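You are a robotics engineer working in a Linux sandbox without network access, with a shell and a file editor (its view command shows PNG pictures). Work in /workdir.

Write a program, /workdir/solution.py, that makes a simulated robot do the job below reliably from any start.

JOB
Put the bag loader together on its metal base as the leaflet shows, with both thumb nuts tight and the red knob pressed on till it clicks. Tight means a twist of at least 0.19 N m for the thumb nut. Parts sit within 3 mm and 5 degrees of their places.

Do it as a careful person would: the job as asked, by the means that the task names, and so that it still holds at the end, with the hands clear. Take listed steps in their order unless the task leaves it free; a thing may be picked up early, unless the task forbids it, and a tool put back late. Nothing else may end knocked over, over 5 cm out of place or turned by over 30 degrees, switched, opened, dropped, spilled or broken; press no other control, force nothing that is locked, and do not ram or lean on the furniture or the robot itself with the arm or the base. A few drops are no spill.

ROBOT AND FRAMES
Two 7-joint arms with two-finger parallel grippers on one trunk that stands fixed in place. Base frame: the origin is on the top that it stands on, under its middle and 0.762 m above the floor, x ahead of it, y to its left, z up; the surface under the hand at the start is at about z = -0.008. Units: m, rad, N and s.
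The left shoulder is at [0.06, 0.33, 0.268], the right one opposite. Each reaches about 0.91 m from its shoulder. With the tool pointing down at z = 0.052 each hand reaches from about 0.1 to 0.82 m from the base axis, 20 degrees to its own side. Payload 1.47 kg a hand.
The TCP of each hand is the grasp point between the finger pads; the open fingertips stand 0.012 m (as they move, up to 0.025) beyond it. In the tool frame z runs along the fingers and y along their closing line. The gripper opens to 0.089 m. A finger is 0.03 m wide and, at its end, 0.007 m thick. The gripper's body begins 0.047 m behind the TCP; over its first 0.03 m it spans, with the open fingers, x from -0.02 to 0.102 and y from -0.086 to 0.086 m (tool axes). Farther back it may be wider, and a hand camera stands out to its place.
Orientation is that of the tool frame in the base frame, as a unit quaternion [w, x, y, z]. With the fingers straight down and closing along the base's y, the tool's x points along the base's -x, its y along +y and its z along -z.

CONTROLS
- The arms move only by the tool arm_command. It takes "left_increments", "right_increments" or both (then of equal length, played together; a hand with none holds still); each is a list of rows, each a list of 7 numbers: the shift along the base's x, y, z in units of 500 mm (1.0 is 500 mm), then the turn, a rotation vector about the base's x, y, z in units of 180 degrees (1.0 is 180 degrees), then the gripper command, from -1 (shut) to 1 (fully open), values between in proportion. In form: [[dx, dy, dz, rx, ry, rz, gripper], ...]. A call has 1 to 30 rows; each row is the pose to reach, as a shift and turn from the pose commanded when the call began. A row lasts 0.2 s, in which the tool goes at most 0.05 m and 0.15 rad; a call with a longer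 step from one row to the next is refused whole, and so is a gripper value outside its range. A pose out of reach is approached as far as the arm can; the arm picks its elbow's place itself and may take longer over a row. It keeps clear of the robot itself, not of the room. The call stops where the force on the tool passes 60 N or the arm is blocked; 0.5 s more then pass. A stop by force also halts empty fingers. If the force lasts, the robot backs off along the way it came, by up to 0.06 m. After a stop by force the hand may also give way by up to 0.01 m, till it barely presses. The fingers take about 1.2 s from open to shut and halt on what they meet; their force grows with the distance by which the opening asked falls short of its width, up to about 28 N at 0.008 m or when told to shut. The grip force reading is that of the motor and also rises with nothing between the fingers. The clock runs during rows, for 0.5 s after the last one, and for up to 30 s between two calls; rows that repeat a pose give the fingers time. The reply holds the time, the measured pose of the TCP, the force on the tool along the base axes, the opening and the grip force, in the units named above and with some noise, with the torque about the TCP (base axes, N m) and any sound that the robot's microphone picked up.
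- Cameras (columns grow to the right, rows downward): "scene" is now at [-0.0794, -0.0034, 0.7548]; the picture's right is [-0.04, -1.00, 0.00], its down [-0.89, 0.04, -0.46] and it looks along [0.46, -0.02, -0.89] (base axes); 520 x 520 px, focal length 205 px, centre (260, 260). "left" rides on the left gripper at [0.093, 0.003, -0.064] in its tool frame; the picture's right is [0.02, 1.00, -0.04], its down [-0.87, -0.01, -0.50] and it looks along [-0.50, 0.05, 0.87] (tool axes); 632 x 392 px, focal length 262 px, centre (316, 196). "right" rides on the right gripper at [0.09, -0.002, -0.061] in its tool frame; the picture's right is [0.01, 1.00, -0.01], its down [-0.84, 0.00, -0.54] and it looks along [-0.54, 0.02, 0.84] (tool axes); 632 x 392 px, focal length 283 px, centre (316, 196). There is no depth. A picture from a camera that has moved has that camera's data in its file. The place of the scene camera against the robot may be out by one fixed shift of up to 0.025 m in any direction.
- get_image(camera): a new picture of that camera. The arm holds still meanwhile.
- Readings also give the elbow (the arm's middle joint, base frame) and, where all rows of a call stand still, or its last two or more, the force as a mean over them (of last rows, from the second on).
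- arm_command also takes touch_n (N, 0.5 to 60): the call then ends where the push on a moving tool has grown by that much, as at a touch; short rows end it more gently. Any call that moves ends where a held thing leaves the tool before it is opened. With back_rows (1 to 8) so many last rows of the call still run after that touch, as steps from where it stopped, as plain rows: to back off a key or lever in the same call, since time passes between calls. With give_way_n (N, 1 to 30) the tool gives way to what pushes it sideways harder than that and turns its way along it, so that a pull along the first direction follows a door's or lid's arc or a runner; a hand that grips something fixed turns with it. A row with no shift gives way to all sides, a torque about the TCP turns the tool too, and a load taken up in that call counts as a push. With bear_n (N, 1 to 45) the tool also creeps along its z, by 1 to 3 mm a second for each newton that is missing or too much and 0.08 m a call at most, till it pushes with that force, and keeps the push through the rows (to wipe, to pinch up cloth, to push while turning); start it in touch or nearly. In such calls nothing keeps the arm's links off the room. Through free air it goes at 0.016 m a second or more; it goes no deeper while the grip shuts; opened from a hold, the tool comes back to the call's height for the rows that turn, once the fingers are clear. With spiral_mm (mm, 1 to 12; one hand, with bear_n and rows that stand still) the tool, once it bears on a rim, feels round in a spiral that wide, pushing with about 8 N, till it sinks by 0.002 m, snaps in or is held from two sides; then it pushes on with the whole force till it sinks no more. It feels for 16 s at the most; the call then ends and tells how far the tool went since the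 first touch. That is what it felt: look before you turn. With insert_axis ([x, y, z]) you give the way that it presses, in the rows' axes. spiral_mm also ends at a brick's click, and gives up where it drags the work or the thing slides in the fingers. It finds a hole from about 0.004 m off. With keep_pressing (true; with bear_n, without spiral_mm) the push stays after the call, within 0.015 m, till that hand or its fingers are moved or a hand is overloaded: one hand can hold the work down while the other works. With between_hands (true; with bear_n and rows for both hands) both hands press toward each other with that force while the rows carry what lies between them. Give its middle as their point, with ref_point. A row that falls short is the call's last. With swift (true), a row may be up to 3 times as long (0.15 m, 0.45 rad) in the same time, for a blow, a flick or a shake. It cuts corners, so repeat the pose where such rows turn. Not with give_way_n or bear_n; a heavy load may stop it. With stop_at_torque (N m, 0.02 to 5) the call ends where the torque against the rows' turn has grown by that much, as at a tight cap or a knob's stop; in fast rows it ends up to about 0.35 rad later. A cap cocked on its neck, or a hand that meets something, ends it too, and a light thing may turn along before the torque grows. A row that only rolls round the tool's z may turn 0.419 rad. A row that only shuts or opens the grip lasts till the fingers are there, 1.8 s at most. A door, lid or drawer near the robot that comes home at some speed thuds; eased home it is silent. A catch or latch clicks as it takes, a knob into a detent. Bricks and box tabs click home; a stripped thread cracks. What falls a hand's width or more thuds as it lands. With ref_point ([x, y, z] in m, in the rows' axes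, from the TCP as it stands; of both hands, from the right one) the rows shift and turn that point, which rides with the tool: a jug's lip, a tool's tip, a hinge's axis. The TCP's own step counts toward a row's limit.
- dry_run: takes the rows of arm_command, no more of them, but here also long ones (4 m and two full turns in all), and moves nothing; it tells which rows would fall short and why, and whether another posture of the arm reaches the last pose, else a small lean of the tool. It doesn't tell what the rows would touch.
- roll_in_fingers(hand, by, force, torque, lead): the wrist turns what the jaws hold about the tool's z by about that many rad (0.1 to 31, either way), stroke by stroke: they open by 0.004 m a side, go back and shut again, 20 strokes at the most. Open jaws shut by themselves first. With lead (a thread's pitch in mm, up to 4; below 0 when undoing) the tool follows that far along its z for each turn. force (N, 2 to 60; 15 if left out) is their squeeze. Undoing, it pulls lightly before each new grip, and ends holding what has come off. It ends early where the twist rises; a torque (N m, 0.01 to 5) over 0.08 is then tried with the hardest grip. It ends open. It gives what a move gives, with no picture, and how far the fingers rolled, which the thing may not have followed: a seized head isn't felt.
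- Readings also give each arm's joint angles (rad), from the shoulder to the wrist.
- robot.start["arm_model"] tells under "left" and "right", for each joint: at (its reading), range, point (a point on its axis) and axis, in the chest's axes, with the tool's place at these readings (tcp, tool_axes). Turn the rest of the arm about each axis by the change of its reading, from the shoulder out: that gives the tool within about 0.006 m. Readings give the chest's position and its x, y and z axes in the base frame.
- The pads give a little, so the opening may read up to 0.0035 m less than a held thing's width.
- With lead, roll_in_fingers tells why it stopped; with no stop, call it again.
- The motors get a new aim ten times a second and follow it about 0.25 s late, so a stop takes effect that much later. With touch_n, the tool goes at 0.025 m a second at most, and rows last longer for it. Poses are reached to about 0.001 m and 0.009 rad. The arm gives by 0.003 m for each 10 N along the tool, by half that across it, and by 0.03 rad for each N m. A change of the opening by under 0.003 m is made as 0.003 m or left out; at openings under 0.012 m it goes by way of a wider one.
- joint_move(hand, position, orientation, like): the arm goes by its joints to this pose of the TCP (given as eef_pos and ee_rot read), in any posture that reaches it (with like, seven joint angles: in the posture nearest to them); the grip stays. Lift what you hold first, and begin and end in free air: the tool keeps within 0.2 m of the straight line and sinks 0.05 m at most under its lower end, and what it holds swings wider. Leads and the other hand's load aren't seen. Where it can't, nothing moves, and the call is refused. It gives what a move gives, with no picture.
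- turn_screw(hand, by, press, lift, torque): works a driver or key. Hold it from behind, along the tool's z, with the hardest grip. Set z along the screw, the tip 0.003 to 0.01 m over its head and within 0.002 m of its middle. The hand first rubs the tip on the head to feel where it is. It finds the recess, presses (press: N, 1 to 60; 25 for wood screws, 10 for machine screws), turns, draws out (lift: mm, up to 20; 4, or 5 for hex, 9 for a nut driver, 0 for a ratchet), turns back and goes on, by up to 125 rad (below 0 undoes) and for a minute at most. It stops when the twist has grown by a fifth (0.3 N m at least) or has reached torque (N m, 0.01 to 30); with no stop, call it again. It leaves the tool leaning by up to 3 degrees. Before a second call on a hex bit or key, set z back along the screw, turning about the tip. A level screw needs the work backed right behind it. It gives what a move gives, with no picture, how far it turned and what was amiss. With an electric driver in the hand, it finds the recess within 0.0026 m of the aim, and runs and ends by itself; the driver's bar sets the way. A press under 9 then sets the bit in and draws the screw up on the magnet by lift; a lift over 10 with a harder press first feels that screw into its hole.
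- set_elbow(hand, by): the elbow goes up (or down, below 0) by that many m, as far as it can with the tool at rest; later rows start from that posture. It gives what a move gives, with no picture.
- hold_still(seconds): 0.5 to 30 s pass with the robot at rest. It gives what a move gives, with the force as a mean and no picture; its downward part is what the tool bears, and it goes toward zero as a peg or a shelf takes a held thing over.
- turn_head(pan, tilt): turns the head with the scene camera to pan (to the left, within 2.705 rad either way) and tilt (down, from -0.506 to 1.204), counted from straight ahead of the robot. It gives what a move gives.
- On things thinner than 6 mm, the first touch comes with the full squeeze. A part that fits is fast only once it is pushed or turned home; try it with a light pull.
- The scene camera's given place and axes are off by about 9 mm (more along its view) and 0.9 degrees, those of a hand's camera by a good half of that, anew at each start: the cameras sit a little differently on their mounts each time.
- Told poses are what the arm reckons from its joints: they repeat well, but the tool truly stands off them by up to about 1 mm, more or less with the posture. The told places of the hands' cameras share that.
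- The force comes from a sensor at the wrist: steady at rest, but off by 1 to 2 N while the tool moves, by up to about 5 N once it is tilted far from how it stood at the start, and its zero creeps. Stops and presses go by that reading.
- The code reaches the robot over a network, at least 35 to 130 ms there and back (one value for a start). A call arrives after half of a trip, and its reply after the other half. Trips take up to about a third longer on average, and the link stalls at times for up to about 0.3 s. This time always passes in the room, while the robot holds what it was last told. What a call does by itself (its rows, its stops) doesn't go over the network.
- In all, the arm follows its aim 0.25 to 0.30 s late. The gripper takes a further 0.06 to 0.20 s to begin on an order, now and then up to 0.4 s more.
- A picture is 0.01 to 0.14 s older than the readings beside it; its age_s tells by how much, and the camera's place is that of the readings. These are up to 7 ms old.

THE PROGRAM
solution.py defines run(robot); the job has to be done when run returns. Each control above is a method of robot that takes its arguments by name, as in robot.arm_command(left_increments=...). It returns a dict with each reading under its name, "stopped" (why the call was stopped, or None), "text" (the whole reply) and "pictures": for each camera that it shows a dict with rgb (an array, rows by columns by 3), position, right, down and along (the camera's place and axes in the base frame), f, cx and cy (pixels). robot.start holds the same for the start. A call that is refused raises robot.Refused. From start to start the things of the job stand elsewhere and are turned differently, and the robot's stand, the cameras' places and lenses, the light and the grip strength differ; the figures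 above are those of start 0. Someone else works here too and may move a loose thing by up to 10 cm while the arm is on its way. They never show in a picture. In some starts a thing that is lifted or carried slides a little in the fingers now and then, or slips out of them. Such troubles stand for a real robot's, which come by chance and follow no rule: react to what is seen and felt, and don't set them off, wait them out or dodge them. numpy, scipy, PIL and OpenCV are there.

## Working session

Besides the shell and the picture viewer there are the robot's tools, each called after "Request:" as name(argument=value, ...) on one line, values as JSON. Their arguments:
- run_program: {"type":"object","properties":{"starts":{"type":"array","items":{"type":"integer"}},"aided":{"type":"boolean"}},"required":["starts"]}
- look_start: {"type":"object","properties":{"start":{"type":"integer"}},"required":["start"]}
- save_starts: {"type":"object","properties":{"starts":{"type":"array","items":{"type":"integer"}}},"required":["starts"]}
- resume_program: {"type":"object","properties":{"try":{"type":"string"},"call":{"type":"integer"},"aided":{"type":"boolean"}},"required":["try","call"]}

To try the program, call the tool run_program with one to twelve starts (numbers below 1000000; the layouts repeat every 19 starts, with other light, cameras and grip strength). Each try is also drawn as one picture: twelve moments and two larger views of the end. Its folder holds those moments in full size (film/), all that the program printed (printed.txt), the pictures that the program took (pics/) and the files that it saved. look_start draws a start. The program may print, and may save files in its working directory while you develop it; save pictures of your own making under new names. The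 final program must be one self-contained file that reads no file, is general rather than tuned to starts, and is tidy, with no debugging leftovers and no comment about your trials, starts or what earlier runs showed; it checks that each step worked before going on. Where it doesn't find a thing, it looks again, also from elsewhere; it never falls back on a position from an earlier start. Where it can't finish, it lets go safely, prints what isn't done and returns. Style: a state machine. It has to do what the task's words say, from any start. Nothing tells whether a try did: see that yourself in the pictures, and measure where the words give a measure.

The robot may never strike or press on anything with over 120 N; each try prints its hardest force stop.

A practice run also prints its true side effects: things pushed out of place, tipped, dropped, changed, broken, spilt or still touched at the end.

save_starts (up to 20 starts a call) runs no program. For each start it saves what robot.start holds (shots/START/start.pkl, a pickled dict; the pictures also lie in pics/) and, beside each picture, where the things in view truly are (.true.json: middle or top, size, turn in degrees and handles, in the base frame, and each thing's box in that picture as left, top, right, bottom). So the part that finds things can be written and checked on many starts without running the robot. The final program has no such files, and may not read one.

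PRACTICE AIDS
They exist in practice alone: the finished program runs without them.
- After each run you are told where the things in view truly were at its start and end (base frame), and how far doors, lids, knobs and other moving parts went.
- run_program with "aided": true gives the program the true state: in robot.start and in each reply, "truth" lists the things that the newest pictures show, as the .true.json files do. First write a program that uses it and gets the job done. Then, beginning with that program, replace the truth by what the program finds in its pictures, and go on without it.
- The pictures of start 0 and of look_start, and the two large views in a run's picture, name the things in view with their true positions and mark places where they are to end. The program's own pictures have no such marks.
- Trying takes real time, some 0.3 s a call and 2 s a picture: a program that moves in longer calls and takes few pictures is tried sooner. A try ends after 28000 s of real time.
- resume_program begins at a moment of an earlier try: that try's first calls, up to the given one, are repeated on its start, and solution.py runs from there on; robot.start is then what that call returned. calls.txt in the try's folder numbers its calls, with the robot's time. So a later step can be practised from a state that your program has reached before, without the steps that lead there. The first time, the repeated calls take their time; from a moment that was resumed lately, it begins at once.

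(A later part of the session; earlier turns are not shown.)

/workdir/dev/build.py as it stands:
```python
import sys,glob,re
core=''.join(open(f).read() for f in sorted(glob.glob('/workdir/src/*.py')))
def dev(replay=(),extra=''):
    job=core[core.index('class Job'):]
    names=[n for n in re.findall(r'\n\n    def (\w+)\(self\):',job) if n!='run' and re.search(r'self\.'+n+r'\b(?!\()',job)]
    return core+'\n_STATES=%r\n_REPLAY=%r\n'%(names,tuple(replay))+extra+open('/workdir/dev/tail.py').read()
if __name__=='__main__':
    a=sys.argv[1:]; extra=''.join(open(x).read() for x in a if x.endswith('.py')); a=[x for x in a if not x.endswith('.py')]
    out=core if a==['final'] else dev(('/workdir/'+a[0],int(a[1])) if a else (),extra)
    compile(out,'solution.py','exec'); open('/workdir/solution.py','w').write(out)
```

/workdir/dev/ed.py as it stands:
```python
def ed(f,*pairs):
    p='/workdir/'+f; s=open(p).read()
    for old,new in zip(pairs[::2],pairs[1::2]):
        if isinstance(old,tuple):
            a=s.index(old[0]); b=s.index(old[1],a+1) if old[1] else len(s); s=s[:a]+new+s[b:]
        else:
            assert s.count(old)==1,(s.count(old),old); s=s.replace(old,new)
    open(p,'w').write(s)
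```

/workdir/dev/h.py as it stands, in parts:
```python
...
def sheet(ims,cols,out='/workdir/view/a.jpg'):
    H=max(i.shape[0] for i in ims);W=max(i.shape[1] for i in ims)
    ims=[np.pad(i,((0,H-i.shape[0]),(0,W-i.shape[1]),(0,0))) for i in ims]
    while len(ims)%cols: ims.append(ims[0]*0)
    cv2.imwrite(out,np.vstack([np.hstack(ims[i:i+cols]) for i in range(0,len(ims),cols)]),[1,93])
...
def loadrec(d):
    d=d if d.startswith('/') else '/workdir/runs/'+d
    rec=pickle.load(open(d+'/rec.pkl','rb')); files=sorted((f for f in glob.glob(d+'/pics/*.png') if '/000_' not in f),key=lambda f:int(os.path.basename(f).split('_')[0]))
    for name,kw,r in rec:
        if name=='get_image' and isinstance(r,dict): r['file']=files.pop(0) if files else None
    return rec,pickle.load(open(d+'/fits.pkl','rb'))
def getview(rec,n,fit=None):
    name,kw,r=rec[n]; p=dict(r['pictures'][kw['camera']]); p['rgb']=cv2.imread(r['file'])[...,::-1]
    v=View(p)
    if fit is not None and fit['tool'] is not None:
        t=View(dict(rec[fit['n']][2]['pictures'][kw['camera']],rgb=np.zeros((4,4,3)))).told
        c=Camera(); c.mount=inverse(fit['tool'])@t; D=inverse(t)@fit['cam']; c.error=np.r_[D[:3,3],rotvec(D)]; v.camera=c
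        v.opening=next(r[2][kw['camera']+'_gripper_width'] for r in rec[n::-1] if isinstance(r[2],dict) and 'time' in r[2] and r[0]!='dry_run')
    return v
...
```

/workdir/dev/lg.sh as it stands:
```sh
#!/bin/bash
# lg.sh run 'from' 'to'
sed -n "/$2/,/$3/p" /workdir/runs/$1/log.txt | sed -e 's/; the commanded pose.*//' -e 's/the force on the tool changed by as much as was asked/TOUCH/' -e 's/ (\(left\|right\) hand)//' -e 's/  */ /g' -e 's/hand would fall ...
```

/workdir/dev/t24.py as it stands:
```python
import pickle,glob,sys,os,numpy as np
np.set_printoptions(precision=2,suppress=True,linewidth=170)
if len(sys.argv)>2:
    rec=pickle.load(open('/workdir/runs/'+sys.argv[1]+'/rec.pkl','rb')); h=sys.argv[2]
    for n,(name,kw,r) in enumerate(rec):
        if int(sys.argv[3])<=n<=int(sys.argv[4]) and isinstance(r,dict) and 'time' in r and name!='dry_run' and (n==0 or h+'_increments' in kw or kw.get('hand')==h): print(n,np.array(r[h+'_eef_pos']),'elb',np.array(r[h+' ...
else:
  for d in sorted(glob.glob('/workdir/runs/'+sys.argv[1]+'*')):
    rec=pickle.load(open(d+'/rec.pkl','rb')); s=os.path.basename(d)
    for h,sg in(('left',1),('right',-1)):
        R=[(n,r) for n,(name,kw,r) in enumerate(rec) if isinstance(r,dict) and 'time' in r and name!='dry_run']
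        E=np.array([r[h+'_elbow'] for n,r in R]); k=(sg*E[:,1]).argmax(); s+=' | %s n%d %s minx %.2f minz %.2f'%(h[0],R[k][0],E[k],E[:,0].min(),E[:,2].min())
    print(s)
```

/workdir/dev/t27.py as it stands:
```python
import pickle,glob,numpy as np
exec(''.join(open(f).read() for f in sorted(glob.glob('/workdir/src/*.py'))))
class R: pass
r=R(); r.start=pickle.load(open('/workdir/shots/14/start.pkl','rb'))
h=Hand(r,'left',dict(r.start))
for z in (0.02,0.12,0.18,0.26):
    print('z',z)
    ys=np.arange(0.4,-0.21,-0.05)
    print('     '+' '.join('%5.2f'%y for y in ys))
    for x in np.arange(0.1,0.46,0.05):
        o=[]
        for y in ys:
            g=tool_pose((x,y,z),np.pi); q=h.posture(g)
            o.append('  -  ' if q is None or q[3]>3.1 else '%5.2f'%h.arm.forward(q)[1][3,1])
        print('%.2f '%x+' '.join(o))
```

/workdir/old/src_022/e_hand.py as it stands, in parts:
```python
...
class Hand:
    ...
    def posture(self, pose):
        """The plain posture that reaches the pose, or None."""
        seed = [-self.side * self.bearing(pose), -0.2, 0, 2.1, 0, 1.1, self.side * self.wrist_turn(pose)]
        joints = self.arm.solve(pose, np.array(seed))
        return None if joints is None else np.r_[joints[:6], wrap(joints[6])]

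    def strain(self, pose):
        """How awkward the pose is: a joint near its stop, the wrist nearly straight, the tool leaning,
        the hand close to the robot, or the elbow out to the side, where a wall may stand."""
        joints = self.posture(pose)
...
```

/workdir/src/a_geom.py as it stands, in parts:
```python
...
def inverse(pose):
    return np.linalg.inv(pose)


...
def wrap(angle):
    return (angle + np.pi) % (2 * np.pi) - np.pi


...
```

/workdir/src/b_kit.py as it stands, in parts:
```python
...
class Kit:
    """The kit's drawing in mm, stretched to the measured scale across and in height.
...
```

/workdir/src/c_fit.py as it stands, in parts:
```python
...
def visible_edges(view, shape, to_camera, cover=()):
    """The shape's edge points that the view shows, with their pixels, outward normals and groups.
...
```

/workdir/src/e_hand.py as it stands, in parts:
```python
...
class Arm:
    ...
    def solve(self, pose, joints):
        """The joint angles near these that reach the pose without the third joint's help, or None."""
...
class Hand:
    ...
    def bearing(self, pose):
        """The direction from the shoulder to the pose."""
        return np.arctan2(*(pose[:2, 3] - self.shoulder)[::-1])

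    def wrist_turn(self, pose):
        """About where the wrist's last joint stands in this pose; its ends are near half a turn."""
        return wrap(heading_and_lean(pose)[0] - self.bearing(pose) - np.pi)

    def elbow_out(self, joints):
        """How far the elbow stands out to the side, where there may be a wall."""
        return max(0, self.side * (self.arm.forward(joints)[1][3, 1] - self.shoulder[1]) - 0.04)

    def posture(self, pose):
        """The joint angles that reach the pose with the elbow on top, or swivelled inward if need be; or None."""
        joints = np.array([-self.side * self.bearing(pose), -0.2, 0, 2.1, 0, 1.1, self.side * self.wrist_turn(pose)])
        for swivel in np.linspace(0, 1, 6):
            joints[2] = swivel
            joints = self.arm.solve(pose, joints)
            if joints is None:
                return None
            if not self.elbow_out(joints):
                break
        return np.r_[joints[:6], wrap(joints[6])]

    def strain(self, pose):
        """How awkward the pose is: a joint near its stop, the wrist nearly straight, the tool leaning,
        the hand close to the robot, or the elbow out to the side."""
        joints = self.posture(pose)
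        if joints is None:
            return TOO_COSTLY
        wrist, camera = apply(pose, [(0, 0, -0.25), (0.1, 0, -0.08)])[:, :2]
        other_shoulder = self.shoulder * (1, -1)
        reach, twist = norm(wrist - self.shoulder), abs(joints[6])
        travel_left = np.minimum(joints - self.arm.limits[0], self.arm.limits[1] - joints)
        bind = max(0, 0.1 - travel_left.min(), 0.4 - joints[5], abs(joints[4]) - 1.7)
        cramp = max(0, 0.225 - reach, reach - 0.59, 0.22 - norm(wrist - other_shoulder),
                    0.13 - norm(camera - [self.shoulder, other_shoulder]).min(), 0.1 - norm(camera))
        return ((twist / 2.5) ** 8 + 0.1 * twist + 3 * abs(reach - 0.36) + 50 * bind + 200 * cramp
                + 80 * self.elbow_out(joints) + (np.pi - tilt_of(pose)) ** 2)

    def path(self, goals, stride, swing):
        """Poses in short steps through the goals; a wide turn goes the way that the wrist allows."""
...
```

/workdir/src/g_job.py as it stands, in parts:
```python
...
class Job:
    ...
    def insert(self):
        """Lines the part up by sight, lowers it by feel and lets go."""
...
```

```bash
cd /workdir && cat > /tmp/e.py <<'E'
import sys; sys.path.insert(0,'/workdir/dev')
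from ed import ed
ed('src/e_hand.py',
('        joints = np.array([-self.side * self.bearing(pose)','    def strain'),
'''        seed = [-self.side * self.bearing(pose), -0.2, 0, 2.1, 0, 1.1, self.side * self.wrist_turn(pose)]
        joints = self.arm.solve(pose, np.array(seed))
        while joints is not None and self.elbow_out(joints) and joints[2] < 0.9:
            joints = self.arm.solve(pose, joints + (-0.15, 0, 0.15, 0, 0, 0, 0))
        return None if joints is None else np.r_[joints[:6], wrap(joints[6])]

''','- self.shoulder[1]) - 0.04)','- self.shoulder[1]) - 0.05)')
E
python3 /tmp/e.py && sed 's/\[1\]\[3,1\]/[1][3,0]/' dev/t27.py > /tmp/t.py && python3 /tmp/t.py | sed -n 11,30p; python3 dev/build.py; ls runs/023_start18 runs/023_start18/film
```

```text
z 0.12
      0.40  0.35  0.30  0.25  0.20  0.15  0.10  0.05  0.00 -0.05 -0.10 -0.15 -0.20
0.10   -     -     -     -     -   -0.21 -0.17 -0.11  0.06  0.06  0.07  0.07  0.07
0.15   -     -     -     -   -0.24 -0.22 -0.16 -0.04  0.05  0.07  0.07  0.08  0.09
0.20   -     -     -     -   -0.19 -0.14 -0.08  0.02  0.06  0.07  0.08  0.09  0.10
0.25 -0.13 -0.16 -0.16 -0.14 -0.11 -0.06 -0.00  0.04  0.07  0.09  0.10  0.11  0.12
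0.30 -0.07 -0.09 -0.09 -0.06 -0.03  0.00  0.04  0.06  0.08  0.10  0.12  0.13  0.14
0.35 -0.01 -0.02 -0.02 -0.01  0.01  0.04  0.06  0.09  0.11  0.12  0.13  0.15  0.16
0.40  0.04  0.03  0.04  0.04  0.06  0.08  0.10  0.11  0.13  0.14  0.16  0.17  0.18
0.45  0.09  0.08  0.08  0.09  0.10  0.11  0.13  0.14  0.16  0.17  0.18  0.19  0.20
z 0.18
      0.40  0.35  0.30  0.25  0.20  0.15  0.10  0.05  0.00 -0.05 -0.10 -0.15 -0.20
0.10 -0.09 -0.20 -0.22 -0.22   -   -0.23 -0.24 -0.17 -0.06  0.06  0.06  0.07  0.07
0.15 -0.17 -0.23 -0.24 -0.24 -0.23 -0.23 -0.18 -0.12  0.01  0.06  0.07  0.08  0.08
0.20 -0.18 -0.22 -0.22 -0.21 -0.19 -0.17 -0.12 -0.04  0.04  0.06  0.08  0.09  0.10
0.25 -0.15 -0.17 -0.17 -0.16 -0.14 -0.11 -0.05  0.01  0.05  0.07  0.09  0.10  0.11
0.30 -0.10 -0.12 -0.11 -0.10 -0.08 -0.04  0.01  0.04  0.07  0.09  0.10  0.12  0.13
0.35 -0.05 -0.06 -0.06 -0.04 -0.02  0.01  0.04  0.06  0.09  0.11  0.12  0.14  0.15
0.40  0.01 -0.00  0.00  0.01  0.03  0.05  0.07  0.09  0.11  0.13  0.15  0.16  0.17
0.45  0.06  0.05  0.05  0.06  0.07  0.09  0.11  0.12  0.14  0.16  0.17  0.18  0.20
runs/023_start18:
calls.txt
film
film.png
pics
printed.txt
solution.py

runs/023_start18/film:
00_0s.png
01_7s.png
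02_7s.png
03_14s.png
04_14s.png
05_20s.png
06_20s.png
07_26s.png
08_26s.png
09_31s.png
10_31s.png
11_33s.png
```

View /workdir/runs/023_start18/film.png

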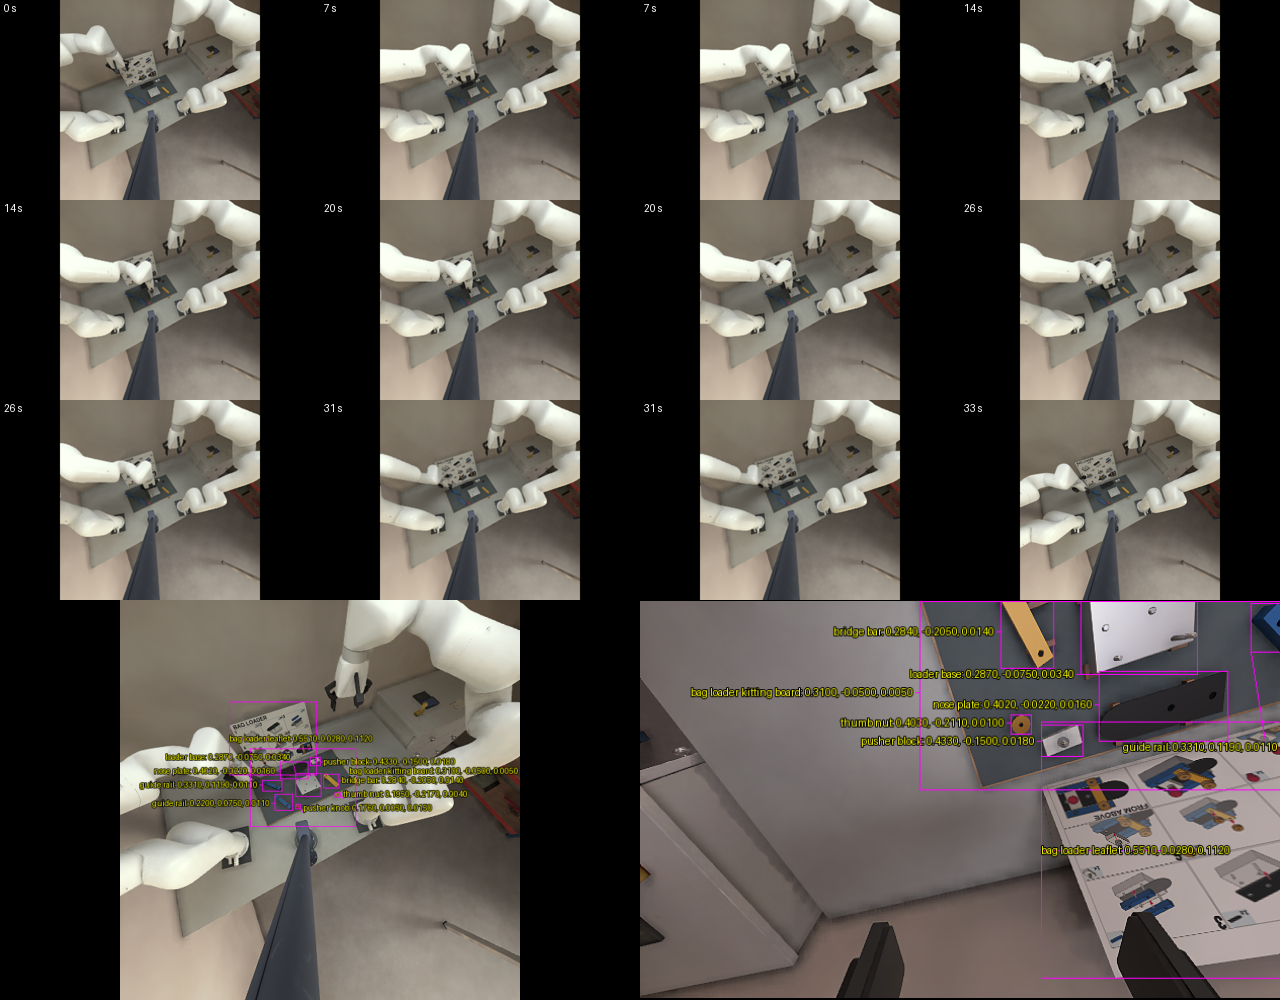

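Request:
run_program(starts=[14,17,18,6,11,4], aided=true)

```text
start 14: the program ran to its end; ended at 1068 s after 597 calls; force stops 0; side effects: none; picture: runs/024_start14/film.png
truly, at the start (base frame, m): nose plate middle [0.409, -0.066, 0.013], turned -104.0 degrees; guide rail middle [0.189, 0.034, 0.009], turned -99.0 degrees; guide rail middle [0.356, 0.152, 0.009], turned -9.0 degrees; bridge bar middle [0.267, -0.193, 0.011], turned 96.0 degrees; pusher block middle [0.317, 0.057, 0.015], turned 92.0 degrees; thumb nut middle [0.268, -0.344, 0.0], turned -118.0 degrees; thumb nut middle [0.38, -0.2, 0.008], turned -136.0 degrees; pusher knob middle [0.26, -0.236, 0.012], turned -178.0 degrees; bag loader leaflet middle [0.574, -0.057, 0.104], turned -91.0 degrees; loader base middle [0.284, -0.083, 0.031], turned -91.0 degrees; bag loader kitting board middle [0.312, -0.065, 0.002], turned -91.0 degrees
truly, at the end (base frame, m): nose plate middle [0.284, -0.06, 0.029], turned -91.0 degrees; guide rail middle [0.32, -0.085, 0.035], turned -91.0 degrees; guide rail middle [0.247, -0.084, 0.035], turned -91.0 degrees; bridge bar middle [0.284, -0.05, 0.046], turned 89.0 degrees; pusher block middle [0.283, -0.11, 0.045], turned 89.0 degrees; thumb nut middle [0.248, -0.05, 0.057], turned 67.0 degrees; thumb nut middle [0.321, -0.051, 0.057], turned 36.0 degrees; pusher knob middle [0.283, -0.11, 0.061], turned -177.0 degrees; loader base middle [0.284, -0.084, 0.031], turned -91.0 degrees; bag loader kitting board middle [0.312, -0.065, 0.002], turned -91.0 degrees
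The bag loader is put together.

start 17: the program ran to its end; ended at 1022 s after 533 calls; force stops 0; side effects: none; picture: runs/024_start17/film.png
truly, at the start (base frame, m): nose plate middle [0.371, -0.034, 0.022], turned 103.0 degrees; guide rail middle [0.133, 0.121, 0.017], turned -139.0 degrees; guide rail middle [0.227, 0.187, 0.017], turned -6.0 degrees; bridge bar middle [0.243, -0.191, 0.02], turned 67.0 degrees; pusher block middle [0.323, -0.168, 0.025], turned 45.0 degrees; thumb nut middle [0.171, -0.347, 0.007], turned 152.0 degrees; thumb nut middle [0.268, 0.034, 0.016], turned -138.0 degrees; pusher knob middle [0.362, -0.244, 0.021], turned -31.0 degrees; bag loader leaflet middle [0.52, -0.015, 0.137], turned -84.0 degrees; bag loader kitting board middle [0.269, -0.05, 0.009], turned -83.0 degrees; loader base middle [0.244, -0.072, 0.043], turned -83.0 degrees
truly, at the end (base frame, m): nose plate middle [0.242, -0.048, 0.041], turned -82.0 degrees; guide rail middle [0.28, -0.066, 0.048], turned -82.0 degrees; guide rail middle [0.209, -0.076, 0.048], turned 98.0 degrees; bridge bar middle [0.239, -0.039, 0.062], turned 98.0 degrees; pusher block middle [0.249, -0.096, 0.06], turned 98.0 degrees; thumb nut middle [0.276, -0.034, 0.074], turned -159.0 degrees; thumb nut middle [0.204, -0.044, 0.074], turned -167.0 degrees; pusher knob middle [0.249, -0.096, 0.08], turned -15.0 degrees; loader base middle [0.244, -0.071, 0.043], turned -82.0 degrees
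The bag loader is put together.

start 18: the program ran to its end; ended at 1034 s after 554 calls; force stops 0; side effects: none; picture: runs/024_start18/film.png
truly, at the start (base frame, m): nose plate middle [0.402, -0.022, 0.016], turned 103.0 degrees; guide rail middle [0.22, 0.075, 0.011], turned -143.0 degrees; guide rail middle [0.316, 0.191, 0.011], turned 47.0 degrees; bridge bar middle [0.284, -0.205, 0.014], turned 120.0 degrees; pusher block middle [0.433, -0.15, 0.018], turned 19.0 degrees; thumb nut middle [0.195, -0.217, 0.004], turned 158.0 degrees; thumb nut middle [0.403, -0.211, 0.01], turned -121.0 degrees; pusher knob middle [0.176, 0.005, 0.015], turned 22.0 degrees; bag loader leaflet middle [0.551, 0.028, 0.112], turned -77.0 degrees; bag loader kitting board middle [0.31, -0.05, 0.005], turned -77.0 degrees; loader base middle [0.287, -0.075, 0.034], turned -77.0 degrees
truly, at the end (base frame, m): nose plate middle [0.282, -0.051, 0.032], turned -77.0 degrees; guide rail middle [0.323, -0.066, 0.038], turned -77.0 degrees; guide rail middle [0.252, -0.082, 0.038], turned -77.0 degrees; bridge bar middle [0.28, -0.042, 0.05], turned 103.0 degrees; pusher block middle [0.292, -0.1, 0.049], turned -77.0 degrees; thumb nut middle [0.244, -0.05, 0.061], turned 72.0 degrees; thumb nut middle [0.315, -0.034, 0.061], turned 161.0 degrees; pusher knob middle [0.292, -0.1, 0.066], turned 3.0 degrees; loader base middle [0.287, -0.074, 0.034], turned -77.0 degrees
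The bag loader is put together.

start 6: the program ran to its end; ended at 1122 s after 564 calls; force stops 0; side effects: none; picture: runs/024_start6/film.png
truly, at the start (base frame, m): nose plate middle [0.305, -0.008, 0.018], turned -110.0 degrees; guide rail middle [0.108, 0.087, 0.013], turned 93.0 degrees; guide rail middle [0.228, 0.172, 0.013], turned 154.0 degrees; bridge bar middle [0.138, -0.093, 0.016], turned -97.0 degrees; pusher block middle [0.288, -0.155, 0.02], turned -170.0 degrees; thumb nut middle [0.246, 0.115, 0.012], turned 49.0 degrees; thumb nut middle [0.213, -0.188, 0.012], turned 136.0 degrees; pusher knob middle [0.18, -0.22, 0.017], turned 165.0 degrees; bag loader leaflet middle [0.455, -0.033, 0.112], turned -103.0 degrees; bag loader kitting board middle [0.217, 0.014, 0.007], turned -103.0 degrees; loader base middle [0.187, 0.003, 0.035], turned -103.0 degrees
truly, at the end (base frame, m): nose plate middle [0.192, 0.025, 0.033], turned -103.0 degrees; guide rail middle [0.221, -0.004, 0.039], turned 77.0 degrees; guide rail middle [0.154, 0.011, 0.039], turned 77.0 degrees; bridge bar middle [0.194, 0.034, 0.05], turned -103.0 degrees; pusher block middle [0.181, -0.022, 0.049], turned -103.0 degrees; thumb nut middle [0.228, 0.026, 0.061], turned -155.0 degrees; thumb nut middle [0.16, 0.041, 0.061], turned -34.0 degrees; pusher knob middle [0.181, -0.022, 0.065], turned 153.0 degrees
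The bag loader is put together.

start 11: the program ran to its end; ended at 1181 s after 641 calls; force stops 0; side effects: none; picture: runs/024_start11/film.png
truly, at the start (base frame, m): nose plate middle [0.408, 0.027, 0.014], turned 72.0 degrees; guide rail middle [0.398, 0.308, 0.009], turned -160.0 degrees; guide rail middle [0.202, 0.268, 0.008], turned 168.0 degrees; bridge bar middle [0.22, -0.066, 0.012], turned 89.0 degrees; pusher block middle [0.391, 0.218, 0.016], turned 117.0 degrees; thumb nut middle [0.079, -0.202, 0.0], turned 152.0 degrees; thumb nut middle [0.286, 0.16, 0.008], turned -74.0 degrees; pusher knob middle [0.305, -0.159, 0.013], turned 61.0 degrees; bag loader leaflet middle [0.587, 0.025, 0.117], turned -102.0 degrees; loader base middle [0.279, 0.041, 0.033], turned -105.0 degrees; bag loader kitting board middle [0.312, 0.053, 0.002], turned -105.0 degrees
truly, at the end (base frame, m): nose plate middle [0.284, 0.065, 0.031], turned -104.0 degrees; guide rail middle [0.317, 0.032, 0.038], turned 76.0 degrees; guide rail middle [0.242, 0.05, 0.038], turned 76.0 degrees; bridge bar middle [0.288, 0.074, 0.05], turned 76.0 degrees; pusher block middle [0.272, 0.014, 0.049], turned 77.0 degrees; thumb nut middle [0.25, 0.084, 0.061], turned -146.0 degrees; thumb nut middle [0.325, 0.066, 0.061], turned -179.0 degrees; pusher knob middle [0.272, 0.014, 0.066], turned 76.0 degrees
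The bag loader is put together.

start 4: the program ran to its end; ended at 1010 s after 533 calls; force stops 0; side effects: none; picture: runs/024_start4/film.png
truly, at the start (base frame, m): nose plate middle [0.464, -0.097, 0.016], turned -63.0 degrees; guide rail middle [0.265, 0.086, 0.011], turned -73.0 degrees; guide rail middle [0.366, 0.08, 0.011], turned -123.0 degrees; bridge bar middle [0.298, -0.218, 0.014], turned -107.0 degrees; pusher block middle [0.383, -0.252, 0.018], turned 172.0 degrees; thumb nut middle [0.473, -0.296, 0.01], turned -20.0 degrees; thumb nut middle [0.366, -0.004, 0.01], turned -171.0 degrees; pusher knob middle [0.217, -0.343, 0.015], turned -8.0 degrees; bag loader leaflet middle [0.639, -0.146, 0.124], turned -98.0 degrees; bag loader kitting board middle [0.363, -0.087, 0.004], turned -96.0 degrees; loader base middle [0.331, -0.104, 0.035], turned -96.0 degrees
truly, at the end (base frame, m): nose plate middle [0.334, -0.079, 0.033], turned -96.0 degrees; guide rail middle [0.37, -0.108, 0.04], turned -96.0 degrees; guide rail middle [0.292, -0.1, 0.04], turned -96.0 degrees; bridge bar middle [0.334, -0.07, 0.052], turned -96.0 degrees; pusher block middle [0.329, -0.132, 0.051], turned 84.0 degrees; thumb nut middle [0.374, -0.074, 0.063], turned -128.0 degrees; thumb nut middle [0.296, -0.066, 0.063], turned -160.0 degrees; pusher knob middle [0.329, -0.132, 0.068], turned 112.0 degrees; loader base middle [0.331, -0.105, 0.035], turned -96.0 degrees; bag loader kitting board middle [0.363, -0.088, 0.004], turned -96.0 degrees
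The bag loader is put together.
```

```bash
cd /workdir && python3 dev/sum.py 024; python3 dev/t24.py 024; grep -c REFUSED runs/024*/log.txt
```

```text
024_start11 n640 cpu122  0FCSCSipcnk 1ipcnk 2ipcnk 3ipcnk 4ipcnkWk 5SipcRViipcDipcDipcnkWk 6ipcnk 7ipcnkPkQV 8END | 349:stopped (right hand): DROP; JUDGE 1 1 1 2 1 1 1 2
024_start14 n596 cpu75  0FCSCSipcnk 1ipcnk 2ipcnk 3ipcnk 4ipRVipRViipcnkWk 5ipcnkWk 6ipcnk 7ipcnkPk 8END | 271:DROP; 298:thumb nut has moved; JUDGE 1 1 1 1 1 1 1 1
024_start17 n532 cpu72  0FCSCSipcnk 1ipcnk 2ipcnk 3ipcnk 4ipcDipcnkWk 5ipcnkWk 6ipcnk 7ipcnkPk 8END | JUDGE 1 1 1 1 1 1 2 2
024_start18 n553 cpu61  0FCSCSipcnk 1ipcnk 2ipcnk 3ipcnk 4ipcnkWk 5ipcnkWk 6ipcnkQV 7ipcnkPk 8END | JUDGE 0 0 1 1 1 1 1 1
024_start4 n532 cpu81  0FCSCSipcnk 1ipcnk 2ipRiipcnk 3ipcnk 4ipcnkWk 5ipcnkWk 6ipcnk 7ipcnkPkQV 8END | 173:guide rail has moved; JUDGE 1 1 1 1 0 1 2 1
024_start6 n563 cpu67  0FCSCSipcnk 1ipcnk 2ipcnk 3ipcnk 4ipcnkWk 5ipcnkWk 6ipcnk 7ipRiipcnkPkQV 8END | 454:red knob has moved; JUDGE 0 1 1 1 1 1 1 1
024_start11 | l n494 [0.06 0.41 0.56] minx -0.14 minz 0.46 | r n347 [-0.07 -0.48  0.49] minx -0.21 minz 0.39
024_start14 | l n528 [-0.1   0.38  0.51] minx -0.14 minz 0.47 | r n0 [ 0.11 -0.47  0.53] minx -0.13 minz 0.49
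024_start17 | l n252 [-0.01  0.38  0.55] minx -0.14 minz 0.49 | r n0 [ 0.03 -0.45  0.54] minx -0.15 minz 0.48
024_start18 | l n41 [-0.03  0.38  0.55] minx -0.14 minz 0.48 | r n0 [ 0.08 -0.51  0.51] minx -0.13 minz 0.49
024_start4 | l n12 [-0.02  0.37  0.55] minx -0.12 minz 0.50 | r n0 [ 0.12 -0.56  0.45] minx -0.12 minz 0.45
024_start6 | l n384 [0.1  0.41 0.55] minx -0.17 minz 0.46 | r n0 [ 0.11 -0.48  0.52] minx -0.16 minz 0.46
runs/024_start11/log.txt:1
runs/024_start14/log.txt:0
runs/024_start17/log.txt:0
runs/024_start18/log.txt:0
runs/024_start4/log.txt:0
runs/024_start6/log.txt:0
```

```bash
cd /workdir && python3 dev/t24.py 024_start11 right 325 352; dev/lg.sh 024_start11 '^336 ' '^356 ' 190; grep REFUSED runs/024_start11/log.txt; echo; dev/lg.sh 024_start14 '^266 ' '^300 ' 170
```

```text
325 [ 0.25 -0.09  0.25] elb [-0.08 -0.36  0.53] [ 0.39 -0.65  0.44  2.5   0.27  1.26 -0.66] 
326 [ 0.25 -0.09  0.25] elb [-0.08 -0.36  0.53] [ 0.39 -0.64  0.44  2.49  0.27  1.26 -0.66] 
330 [ 0.17 -0.13  0.19] elb [-0.13 -0.37  0.5 ] [ 0.38 -0.84  0.57  2.69  0.39  1.38 -1.03] 
331 [ 0.1  -0.17  0.14] elb [-0.2  -0.37  0.42] [ 0.3  -1.16  0.86  2.85  0.65  1.64 -1.49] 
332 [ 0.1  -0.17  0.14] elb [-0.2  -0.37  0.42] [ 0.3  -1.16  0.86  2.85  0.65  1.64 -1.49] 
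334 [ 0.1  -0.17  0.14] elb [-0.21 -0.34  0.39] [ 0.21 -1.25  0.92  2.83  0.71  1.71 -0.53] 
335 [ 0.1  -0.17  0.13] elb [-0.21 -0.35  0.39] [ 0.22 -1.24  0.95  2.86  0.74  1.68 -0.53] 
338 [ 0.1  -0.17  0.13] elb [-0.21 -0.35  0.39] [ 0.22 -1.24  0.95  2.86  0.74  1.68 -0.53] 
339 [ 0.1  -0.17  0.13] elb [-0.21 -0.36  0.4 ] [ 0.28 -1.23  0.96  2.85  0.72  1.66 -0.61] 
340 [ 0.09 -0.17  0.09] elb [-0.21 -0.36  0.4 ] [ 0.28 -1.19  1.11  2.91  0.85  1.55 -0.61] 
341 [ 0.09 -0.18  0.05] elb [-0.06 -0.41  0.53] [ 0.79 -0.63  0.68  3.06  0.52  1.   -0.2 ] 
343 [ 0.09 -0.19  0.02] elb [-0.01 -0.39  0.55] [ 0.94 -0.46  0.52  3.12  0.43  0.79 -0.11] 
344 [ 0.09 -0.19  0.02] elb [-0.01 -0.39  0.55] [ 0.94 -0.46  0.52  3.12  0.43  0.79 -0.11] 
345 [ 0.08 -0.19  0.04] elb [-0.03 -0.41  0.54] [ 0.95 -0.56  0.5   3.11  0.42  0.9  -0.11] 
347 [ 0.09 -0.19  0.11] elb [-0.07 -0.48  0.49] [ 0.96 -0.89  0.4   3.01  0.33  1.32 -0.1 ] 
348 [ 0.14 -0.1   0.11] elb [-0.12 -0.37  0.5 ] [ 0.45 -0.76  0.9   2.82  0.56  1.09 -1.07] 
349 [ 0.17 -0.02  0.12] elb [ 0.03 -0.36  0.56] [ 1.09 -0.31  0.21  2.67 -0.13  0.81 -1.14] stopped (right hand): the held thing left the tool; the comm
350 [ 0.17 -0.02  0.12] elb [ 0.03 -0.36  0.56] [ 1.09 -0.31  0.21  2.67 -0.12  0.81 -1.14] 
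351 [ 0.17 -0.02  0.15] elb [ 0.03 -0.37  0.56] [ 1.1  -0.35  0.21  2.64 -0.1   0.88 -1.15] 
352 [ 0.17 -0.02  0.15] elb [ 0.03 -0.37  0.56] [ 1.1  -0.35  0.21  2.64 -0.1   0.88 -1.15] 
336 img right
 see nut q0.79 [ 79.2 -204.4 -1.3] yaw 4.7 tilt 0.0
== choose 5 cpu 60
337 dry r ok
== pick 5 cpu 71
338 t603 r n2 d[0. 0. 0.] p [ 99. -173.4 130.6] F [0.8, -0.1, 0.1] w38.9 g0 q7 -0.5 
339 t604 r n3 d[-4.1 1.5 0. ] p [ 95. -171.2 130.1] F [0.7, 0.1, -0.7] w38.9 g0 q7 -0.6 
340 t605 r n3 d[ 0. 0. -39.6] p [ 94.9 -171.6 90.8] F [0.2, -0.3, -0.7] w38.9 g0 q7 -0.6 
341 t610 r n17 d[ -5.9 -12.6 -42.8] {touch_n: 8} p [ 89.1 -184. 48. ] F [0.1, 0.0, -0.3] w38.9 g0 q7 -0.2 
342 img right
 fit nut q0.75 [ 78.9 -204.9 -1.1] yaw 4.7 tilt 0.0 d [-0.25 -0.57 0.19 0. 0. -0. ]
 fit nut q0.79 [ 79.2 -204.2 -0.8] yaw 4.7 tilt 0.0 d [ 0.04 0.2 0.52 0. -0. 0.01]
343 t613 r n11 d[ -3.9 -8.2 -28. ] {touch_n: 8} p [ 85. -192. 20.7] F [0.4, 0.3, -0.4] w38.9 g0 q7 -0.1 
344 t614 r n2 d[0. 0. 0.] p [ 85. -192. 20.7] F [0.8, 0.3, -0.3] w27.7 g28 q7 -0.1 
345 t617 r n7 d[ 0. 0. 15.7] {touch_n: 8} p [ 84.9 -192.1 35.7] F [0.4, -0.2, -1.3] w27.7 g28 q7 -0.1 
== carry 5 cpu 71
346 dry r ok
347 t618 r n4 d[ 0. 0. 75.] p [ 85.2 -192. 110.9] F [0.3, 0.4, -1.1] w27.7 g28 q7 -0.1 
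348 t620 joint_move r p [ 135.7 -101.6 110.8] F [0.1, -0.7, -1.1] w27.7 g28 q7 -1.1 
349 t622 joint_move r p [173.8 -24.4 124.3] F [-0.6, -0.8, 0.0] w0.0 g22 q7 -1.1 heard: thud | stopped: the held thing left the tool
>> Trouble: stopped: the held thing left the tool
== recover 5 cpu 71
350 t623 r n2 d[0. 0. 0.] p [173.5 -24.8 124.9] F [-0.6, -0.9, -0.2] w0.0 g23 q7 -1.1 
351 t624 r n3 d[-2.8 1.5 19.7] p [170.6 -23. 145.3] F [-0.4, -0.6, -0.5] w0.0 g23 q7 -1.2 
352 t625 r n2 d[0. 0. 0.] p [170.7 -23.1 145.1] F [-0.5, -0.7, -0.4] w0.0 g22 q7 -1.2 
== review 5 cpu 71
353 t627 r n2 d[0. 0. 0.] p [170.7 -23.1 145. ] F [-0.5, -0.6, -0.6] w88.8 g0 q7 -1.2 
354 dry r ok
355 t629 joint_move r p [227.7 18.8 148.3] F [-0.2, -0.3, -0.3] w88.8 g0 q7 -0.8 
356 t630 joint_move r p [284.2 59.5 154.4] F [0.5, -0.2, -0.4] w88.8 g0 q7 -0.4 
401 joint_move REFUSED it found no way there; nothing moved

266 t338 r n2 d[ -0.8 0.4 -14.8] p [ 379.5 -199.9 103.8] F [0.2, -0.5, 0.2] w38.0 g0 q7 -0.1 
267 t342 r n17 d[ -0. 0. -45.] {touch_n: 8} p [ 379.7 -199.8 57.8] F [-0.1, -0.2, 0.2] w38.0 g0 q7 -0.1 
268 img right
 fit nut q0.50 [ 379.2 -200.2 7.4] yaw -0.1 tilt 0.0 d [-0.6 -0.41 0.19 -0. 0. -0. ]
 fit nut q0.52 [ 379.5 -199.9 7.5] yaw -0.1 tilt 0.0 d [-0.29 -0.15 0.38 0. 0. -0. ]
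269 t345 r n11 d[ -0.3 -0.1 -29.6] {touch_n: 8} p [ 379.2 -199.6 29. ] F [0.0, -0.4, 0.3] w38.0 g0 q7 -0.1 
270 t346 r n2 d[0. 0. 0.] p [ 379.1 -199.6 28.9] F [-0.1, -0.3, 0.4] w25.2 g28 q7 -0.1 
271 t348 r n6 d[ 0. 0. 14.7] {touch_n: 8} p [ 379.7 -199.5 43.7] F [0.0, -0.6, 0.1] w0.0 g10 q7 -0.1 stopped in row 6: the held thing left the tool
>> Trouble: stopped in row 6: the held thing left the tool
== recover 4 cpu 40
272 t349 r n2 d[0. 0. 0.] p [ 379.6 -199.6 43.5] F [0.0, -0.6, 0.1] w0.0 g23 q7 -0.1 
273 t350 r n3 d[-0. 0. 20.] p [ 379.5 -199.8 63.7] F [0.4, -0.3, 0.3] w0.0 g23 q7 -0.1 
274 t352 r n5 d[ 0. 0. 54.4] p [ 379.7 -199.7 118.7] F [0.2, -0.2, 0.3] w0.0 g23 q7 -0.1 
== review 4 cpu 40
275 t354 r n2 d[0. 0. 0.] p [ 379.7 -199.7 118.5] F [0.1, -0.1, 0.2] w88.8 g0 q7 -0.1 
276 dry r ok
277 t355 joint_move r p [ 331.3 -130.5 134.9] F [0.0, -0.4, 0.6] w88.8 g0 q7 -0.4 
278 t356 joint_move r p [283. -62.5 152.1] F [-0.1, -0.2, 0.7] w88.8 g0 q7 -0.7 
279 t357 r n2 d[ 0. -0. 0.] p [283.5 -62.9 152. ] F [0.0, -0.3, 0.3] w88.8 g0 q7 -0.7 
280 img right
281 t359 joint_move r p [283.8 -63.3 151.6] F [0.7, -0.6, 0.3] w88.8 g0 q7 0.3 
282 t360 r n2 d[0. 0. 0.] p [284. -63.4 151.5] F [0.5, -0.6, 0.3] w88.8 g0 q7 0.3 
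283 img right
 fit base q0.59 [283.8 -83.1 26.7] yaw -90.7 tilt 0.0 d [ 0.02 0.19 0. 0. 0. -0.06]
 fit plate q0.58 [284.3 -59.3 28.3] yaw -90.8 tilt 0.0 d [-0.21 0.09 -0.23 0. -0. -0.31]
 fit rail q0.62 [320.8 -83.7 34.8] yaw 89.3 tilt 0.0 d [ 0.41 0.59 0.02 0.01 -0.01 0.2 ]
 fit rail q0.66 [247. -83.1 34.7] yaw 89.2 tilt 0.0 d [-0.65 0.07 -0.14 0. 0.01 -0.1 ]
 fit bar q0.71 [283.8 -49.6 46.6] yaw -0.8 tilt 0.0 d [-0.12 -0.18 0.23 -0.01 0.01 0.01]
== choose 4 cpu 41
284 dry r ok
== inspect 4 cpu 41
285 dry r ok
286 t362 joint_move r p [ 332.6 -131.3 134.4] F [0.3, -0.5, 0.1] w88.8 g0 q7 0.6 
287 t363 joint_move r p [ 380. -200.1 117.8] F [0.1, -0.6, 0.1] w88.8 g0 q7 0.9 
288 t364 r n2 d[ 0. -0. 0.] p [ 379.8 -199.6 117.9] F [0.1, -0.6, 0.1] w88.8 g0 q7 0.9 
289 img right
290 t366 joint_move r p [ 379.8 -199.4 117.9] F [0.0, -0.2, 0.1] w88.8 g0 q7 -0.1 
291 t367 r n2 d[0. 0. 0.] p [ 379.8 -199.4 117.8] F [0.1, -0.2, 0.0] w88.8 g0 q7 -0.1 
292 img right
 see nut q0.54 [ 379.8 -199.8 7.9] yaw 4.6 tilt 3.8; q0.52 [ 266.6 -344.5 -1.1] yaw 1.6 tilt 0.0
 see knob q0.65 [ 259.2 -235.5 11.6] yaw -3.6 tilt 0.0
== choose 4 cpu 45
293 dry r ok
== pick 4 cpu 45
294 t373 r n2 d[0. 0. 0.] p [ 379.8 -199.4 117.9] F [0.0, -0.3, 0.1] w37.6 g0 q7 -0.1 
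295 t374 r n3 d[6.1 0.8 2.3] p [ 386.4 -198.9 120.5] F [-0.2, -0.5, 0.2] w37.6 g0 q7 -0.2 
296 t375 r n2 d[ 0. 0. -16.5] p [ 385.5 -198.1 103.7] F [0.1, -0.5, 0.3] w37.6 g0 q7 -0.2 
297 t379 r n16 d[ -2.9 -0.6 -44.9] {touch_n: 8} p [ 383.3 -198.8 58.8] F [0.0, -0.5, 0.5] w37.6 g0 q7 -0.2 
298 img right
 fit nut q0.10 [ 379.5 -199.9 8. ] yaw 4.6 tilt 3.8 d [-0.3 -0.04 0.05 -0. -0. -0. ]
>> Trouble: the thumb nut has moved
== recover 4 cpu 45
299 t380 r n3 d[ 1.3 0.2 20. ] p [ 384.4 -199.1 79.4] F [0.0, -0.5, 0.2] w37.6 g0 q7 -0.2 
300 t382 r n4 d[ 0. 0. 41.4] p [ 383.9 -199.1 120.4] F [0.1, -0.6, 0.3] w37.6 g0 q7 -0.2 
```

```bash
cd /workdir && for r in 4 6 11 14 17 18; do echo $r; grep -E 'sits (6|7)' runs/024_start$r/log.txt | uniq | cut -c4- | tr '\n' ';'; echo; done; dev/lg.sh 024_start4 '== press' '== check' 150
```

```text
4
sits 6 True [0.1 0.2 1.1] tilt 0.1 yaw 0.4;sits 6 True [0.2 0.  0.9] tilt 0.1 yaw 0.4;sits 7 True [-2.8 -0.8  0.6] tilt 0.2 yaw 29.3;sits 7 True [-2.2 -1.4 -0.4] tilt 0.2 yaw 30.0;sits 6 True [-2.6 -1.9  1. ] tilt 0.0 yaw -0.1;sits 6 False [-2.6 -1.9 -0. ] tilt 0.0 yaw -0.1;sits 6 True [ 0.5 -0.2 -0.2] tilt 0.1 yaw -0.2;
6
sits 6 True [-0.6  1.2  0.3] tilt 0.1 yaw -0.1;sits 7 True [-0.   2.2  0.9] tilt 0.0 yaw -1.0;sits 7 True [-0.5  2.  -0.2] tilt 0.0 yaw -1.1;sits 6 True [-0.6  2.1  0.3] tilt 0.1 yaw -0.6;sits 6 False [-0.6  2.1  0. ] tilt 0.0 yaw -0.6;sits 6 True [0.6 0.1 0.5] tilt 0.1 yaw -0.0;
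11
sits 6 True [-0.6  1.2  0.2] tilt 0.2 yaw -0.4;sits 7 True [-0.6 -1.9  1.3] tilt 0.2 yaw 32.3;sits 7 True [-0.7 -1.9  0.3] tilt 0.4 yaw 32.7;sits 6 True [-0.5 -1.9  0.7] tilt 0.0 yaw 0.7;sits 6 False [-0.5 -1.9 -0. ] tilt 0.0 yaw 0.7;sits 6 True [ 0.4 -0.6  0.3] tilt 0.1 yaw 0.4;
14
sits 6 True [-0.4  0.1  0.9] tilt 0.2 yaw -0.0;sits 7 True [-0.1  0.3  0.7] tilt 0.2 yaw 2.4;sits 7 True [-0.4 -0.2 -0.1] tilt 0.1 yaw 2.4;sits 6 True [-0.7 -0.3 -0.2] tilt 0.1 yaw -0.7;
17
sits 6 True [-0.7  1.2  1.3] tilt 0.1 yaw -0.2;sits 7 True [-0.6  2.1  1.6] tilt 0.2 yaw -1.2;sits 7 True [-0.3  1.8  0.2] tilt 0.2 yaw 0.6;sits 6 True [-0.1  1.4  0.2] tilt 0.2 yaw -0.1;
18
sits 6 True [-0.9  1.5  1.2] tilt 0.1 yaw 0.1;sits 6 False [-0.9  1.5 -0. ] tilt 0.0 yaw 0.1;sits 6 True [ 0.5 -0.8 -0.3] tilt 0.1 yaw -0.4;sits 7 True [ 0.2 -0.7  1.3] tilt 0.4 yaw -28.5;sits 7 True [ 0.1 -1.2  0.2] tilt 0.2 yaw -26.7;sits 6 True [ 0.2 -1.2  0.3] tilt 0.0 yaw -0.1;
== press 7 cpu 80
490 t952 r n2 d[0. 0. 0.] p [ 327.7 -132.8 154.8] F [0.2, 0.6, 0.3] w0.0 g23 q7 -1.3 
491 t954 r n2 d[ -0.3 3.3 -23.7] p [ 326.8 -129.7 131.4] F [-0.1, 0.6, 0.1] w0.0 g23 q7 -1.3 
492 t955 r n2 d[0. 0. 0.] p [ 327. -129.8 131.5] F [0.2, 0.6, 0.2] w0.0 g23 q7 -1.3 
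493 t958 r n17 d[ 0. 0. -30.] {touch_n: 3} p [ 328.1 -129.2 106.3] F [0.1, 0.7, 1.0] w0.0 g22 q7 -1.3 stopped in row 16: TOUCH
494 t959 r n2 d[-0.5 -0.1 -2. ] p [ 327.8 -128.7 106.2] F [0.3, 0.5, 4.0] w0.0 g22 q7 -1.3 
495 t960 r n2 d[-0.2 -0.7 -2. ] p [ 328.2 -129.1 106.1] F [-0.2, 1.4, 7.4] w0.0 g23 q7 -1.3 
496 t961 r n2 d[-0.7 -0.1 -2. ] p [ 328.5 -128.7 105.9] F [-0.9, 0.6, 11.8] w0.0 g22 q7 -1.3 
497 t962 r n2 d[-1.2 -0.7 -2. ] p [ 328.3 -128.9 105.7] F [-0.6, 0.7, 14.7] w0.0 g22 q7 -1.3 
498 t963 r n2 d[-0.9 -0.4 -2. ] p [ 327.7 -129. 105. ] F [0.5, 0.5, 14.8] w0.0 g22 q7 -1.3 heard: snap
499 t965 r n7 d[ 3.5 2. 15. ] p [ 327.6 -129.5 110.8] F [0.0, 0.7, -0.2] w0.0 g22 q7 -1.3 
500 t967 r n3 d[ 0. 0. 20.] p [ 327.2 -129.8 131.3] F [0.3, 1.0, 0.0] w0.0 g23 q7 -1.3 
501 t968 r n2 d[0. 0. 0.] p [ 327.2 -129.8 131.2] F [0.3, 0.9, 0.2] w0.0 g23 q7 -1.3 
== check 7 cpu 80
```

```bash
cd /workdir && cat dev/show.py | head -12; python3 dev/show.py 024_start14 289 292 268 sc=6 pad=12 cols=3; for r in 4 6 11 14 17 18; do echo $r; grep -A1 -E '^[0-9]+ img' runs/024_start$r/log.txt | grep -E 'fit nut' | awk '{printf "%s ",$3}'; echo; done
```

```text
# show.py run n [n...]  : draws the fits made on these pictures
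exec(open('/workdir/dev/h.py').read())
a=[x for x in sys.argv[1:] if '=' not in x]; o=dict(x.split('=') for x in sys.argv[1:] if '=' in x)
rec,fits=loadrec(a[0]); ims=[]
for n in map(int,a[1:]):
    F=[f for f in fits if f['n']==n]
    v=getview(rec,n,F[0] if F else None)
    kit=Kit(*F[0]['s']) if F else None
    im=draw(v,[(kit.shapes[f['kind']],f['pose']) for f in F if f['kind'] in kit.shapes and 'raw' not in o],sc=float(o.get('sc',2)),pad=int(o.get('pad',20)),crop='full' not in o)
    cv2.putText(im,str(n),(5,18),0,0.6,(0,255,255),2); ims.append(im)
sheet(ims,int(o.get('cols',2)))
4
q0.69 q0.72 q0.70 q0.17 q0.56 q0.73 q0.56 q0.59 q0.47 q0.63 
6
q0.64 q0.43 q0.66 q0.24 q0.64 q0.79 q0.79 q0.76 q0.45 q0.65 
11
q0.76 q0.71 q0.73 q0.43 q0.63 q0.75 q0.54 q0.63 q0.78 q0.74 q0.70 q0.62 q0.72 
14
q0.50 q0.10 q0.49 q0.53 q0.54 q0.23 q0.47 q0.53 q0.47 q0.53 q0.27 q0.51 
17
q0.64 q0.70 q0.75 q0.76 q0.23 q0.62 q0.74 q0.82 q0.80 q0.24 q0.72 
18
q0.71 q0.61 q0.64 q0.21 q0.55 q0.67 q0.55 q0.55 q0.28 q0.70 
```

View /workdir/view/a.jpg

```text
read_image /workdir/view/a.jpg failed: ret.returncode=1, ret.stderr=b'convert: the picture is 4884x1066 pixels; each side may be at most 4096\n'
```

```bash
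cd /workdir && cat > dev/t28.py <<'E'
# t28.py run kind n... : close crops round the first fit of a kind, raw and drawn
exec(open('/workdir/dev/h.py').read())
rec,fits=loadrec(sys.argv[1]); ims=[]; raws=[]
for n in map(int,sys.argv[3:]):
    F=[f for f in fits if f['n']==n and f['kind']==sys.argv[2]]
    f=max(F,key=lambda f:f['q']); v=getview(rec,n,f); kit=Kit(*f['s']); sh=kit.shapes[f['kind']]
    uv=visible_edges(v,sh,inverse(v.pose)@f['pose'])[1]; sc=300/(np.ptp(uv,axis=0).max()+20)
    lo=(uv.min(0)-10).astype(int).clip(0); hi=(uv.max(0)+10).astype(int)
    raw=cv2.imread(rec[n][2]['file'])[lo[1]:hi[1],lo[0]:hi[0]]
    raw=cv2.resize(raw,None,fx=sc,fy=sc,interpolation=cv2.INTER_CUBIC); im=raw.copy()
    for p in (uv-lo+0.5)*sc-0.5: cv2.circle(im,tuple((p*16).round().astype(int)),14,(0,255,0),-1,cv2.LINE_AA,4)
    im=im[::-1,::-1].copy(); cv2.putText(im,'%d q%.2f'%(n,f['q']),(5,18),0,0.6,(0,255,255),2); ims.append(im); raws.append(raw[::-1,::-1])
sheet(raws+ims,len(ims))
E
grep -B1 -E 'fit nut' runs/024_start14/log.txt | grep img | tr '\n' ' '; python3 dev/t28.py 024_start14 nut 289 292 268
```

```text
268 img right 298 img right 352 img right 361 img right 364 img right 377 img right 408 img right 424 img right 434 img right 437 img right 453 img right 480 img right 
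```

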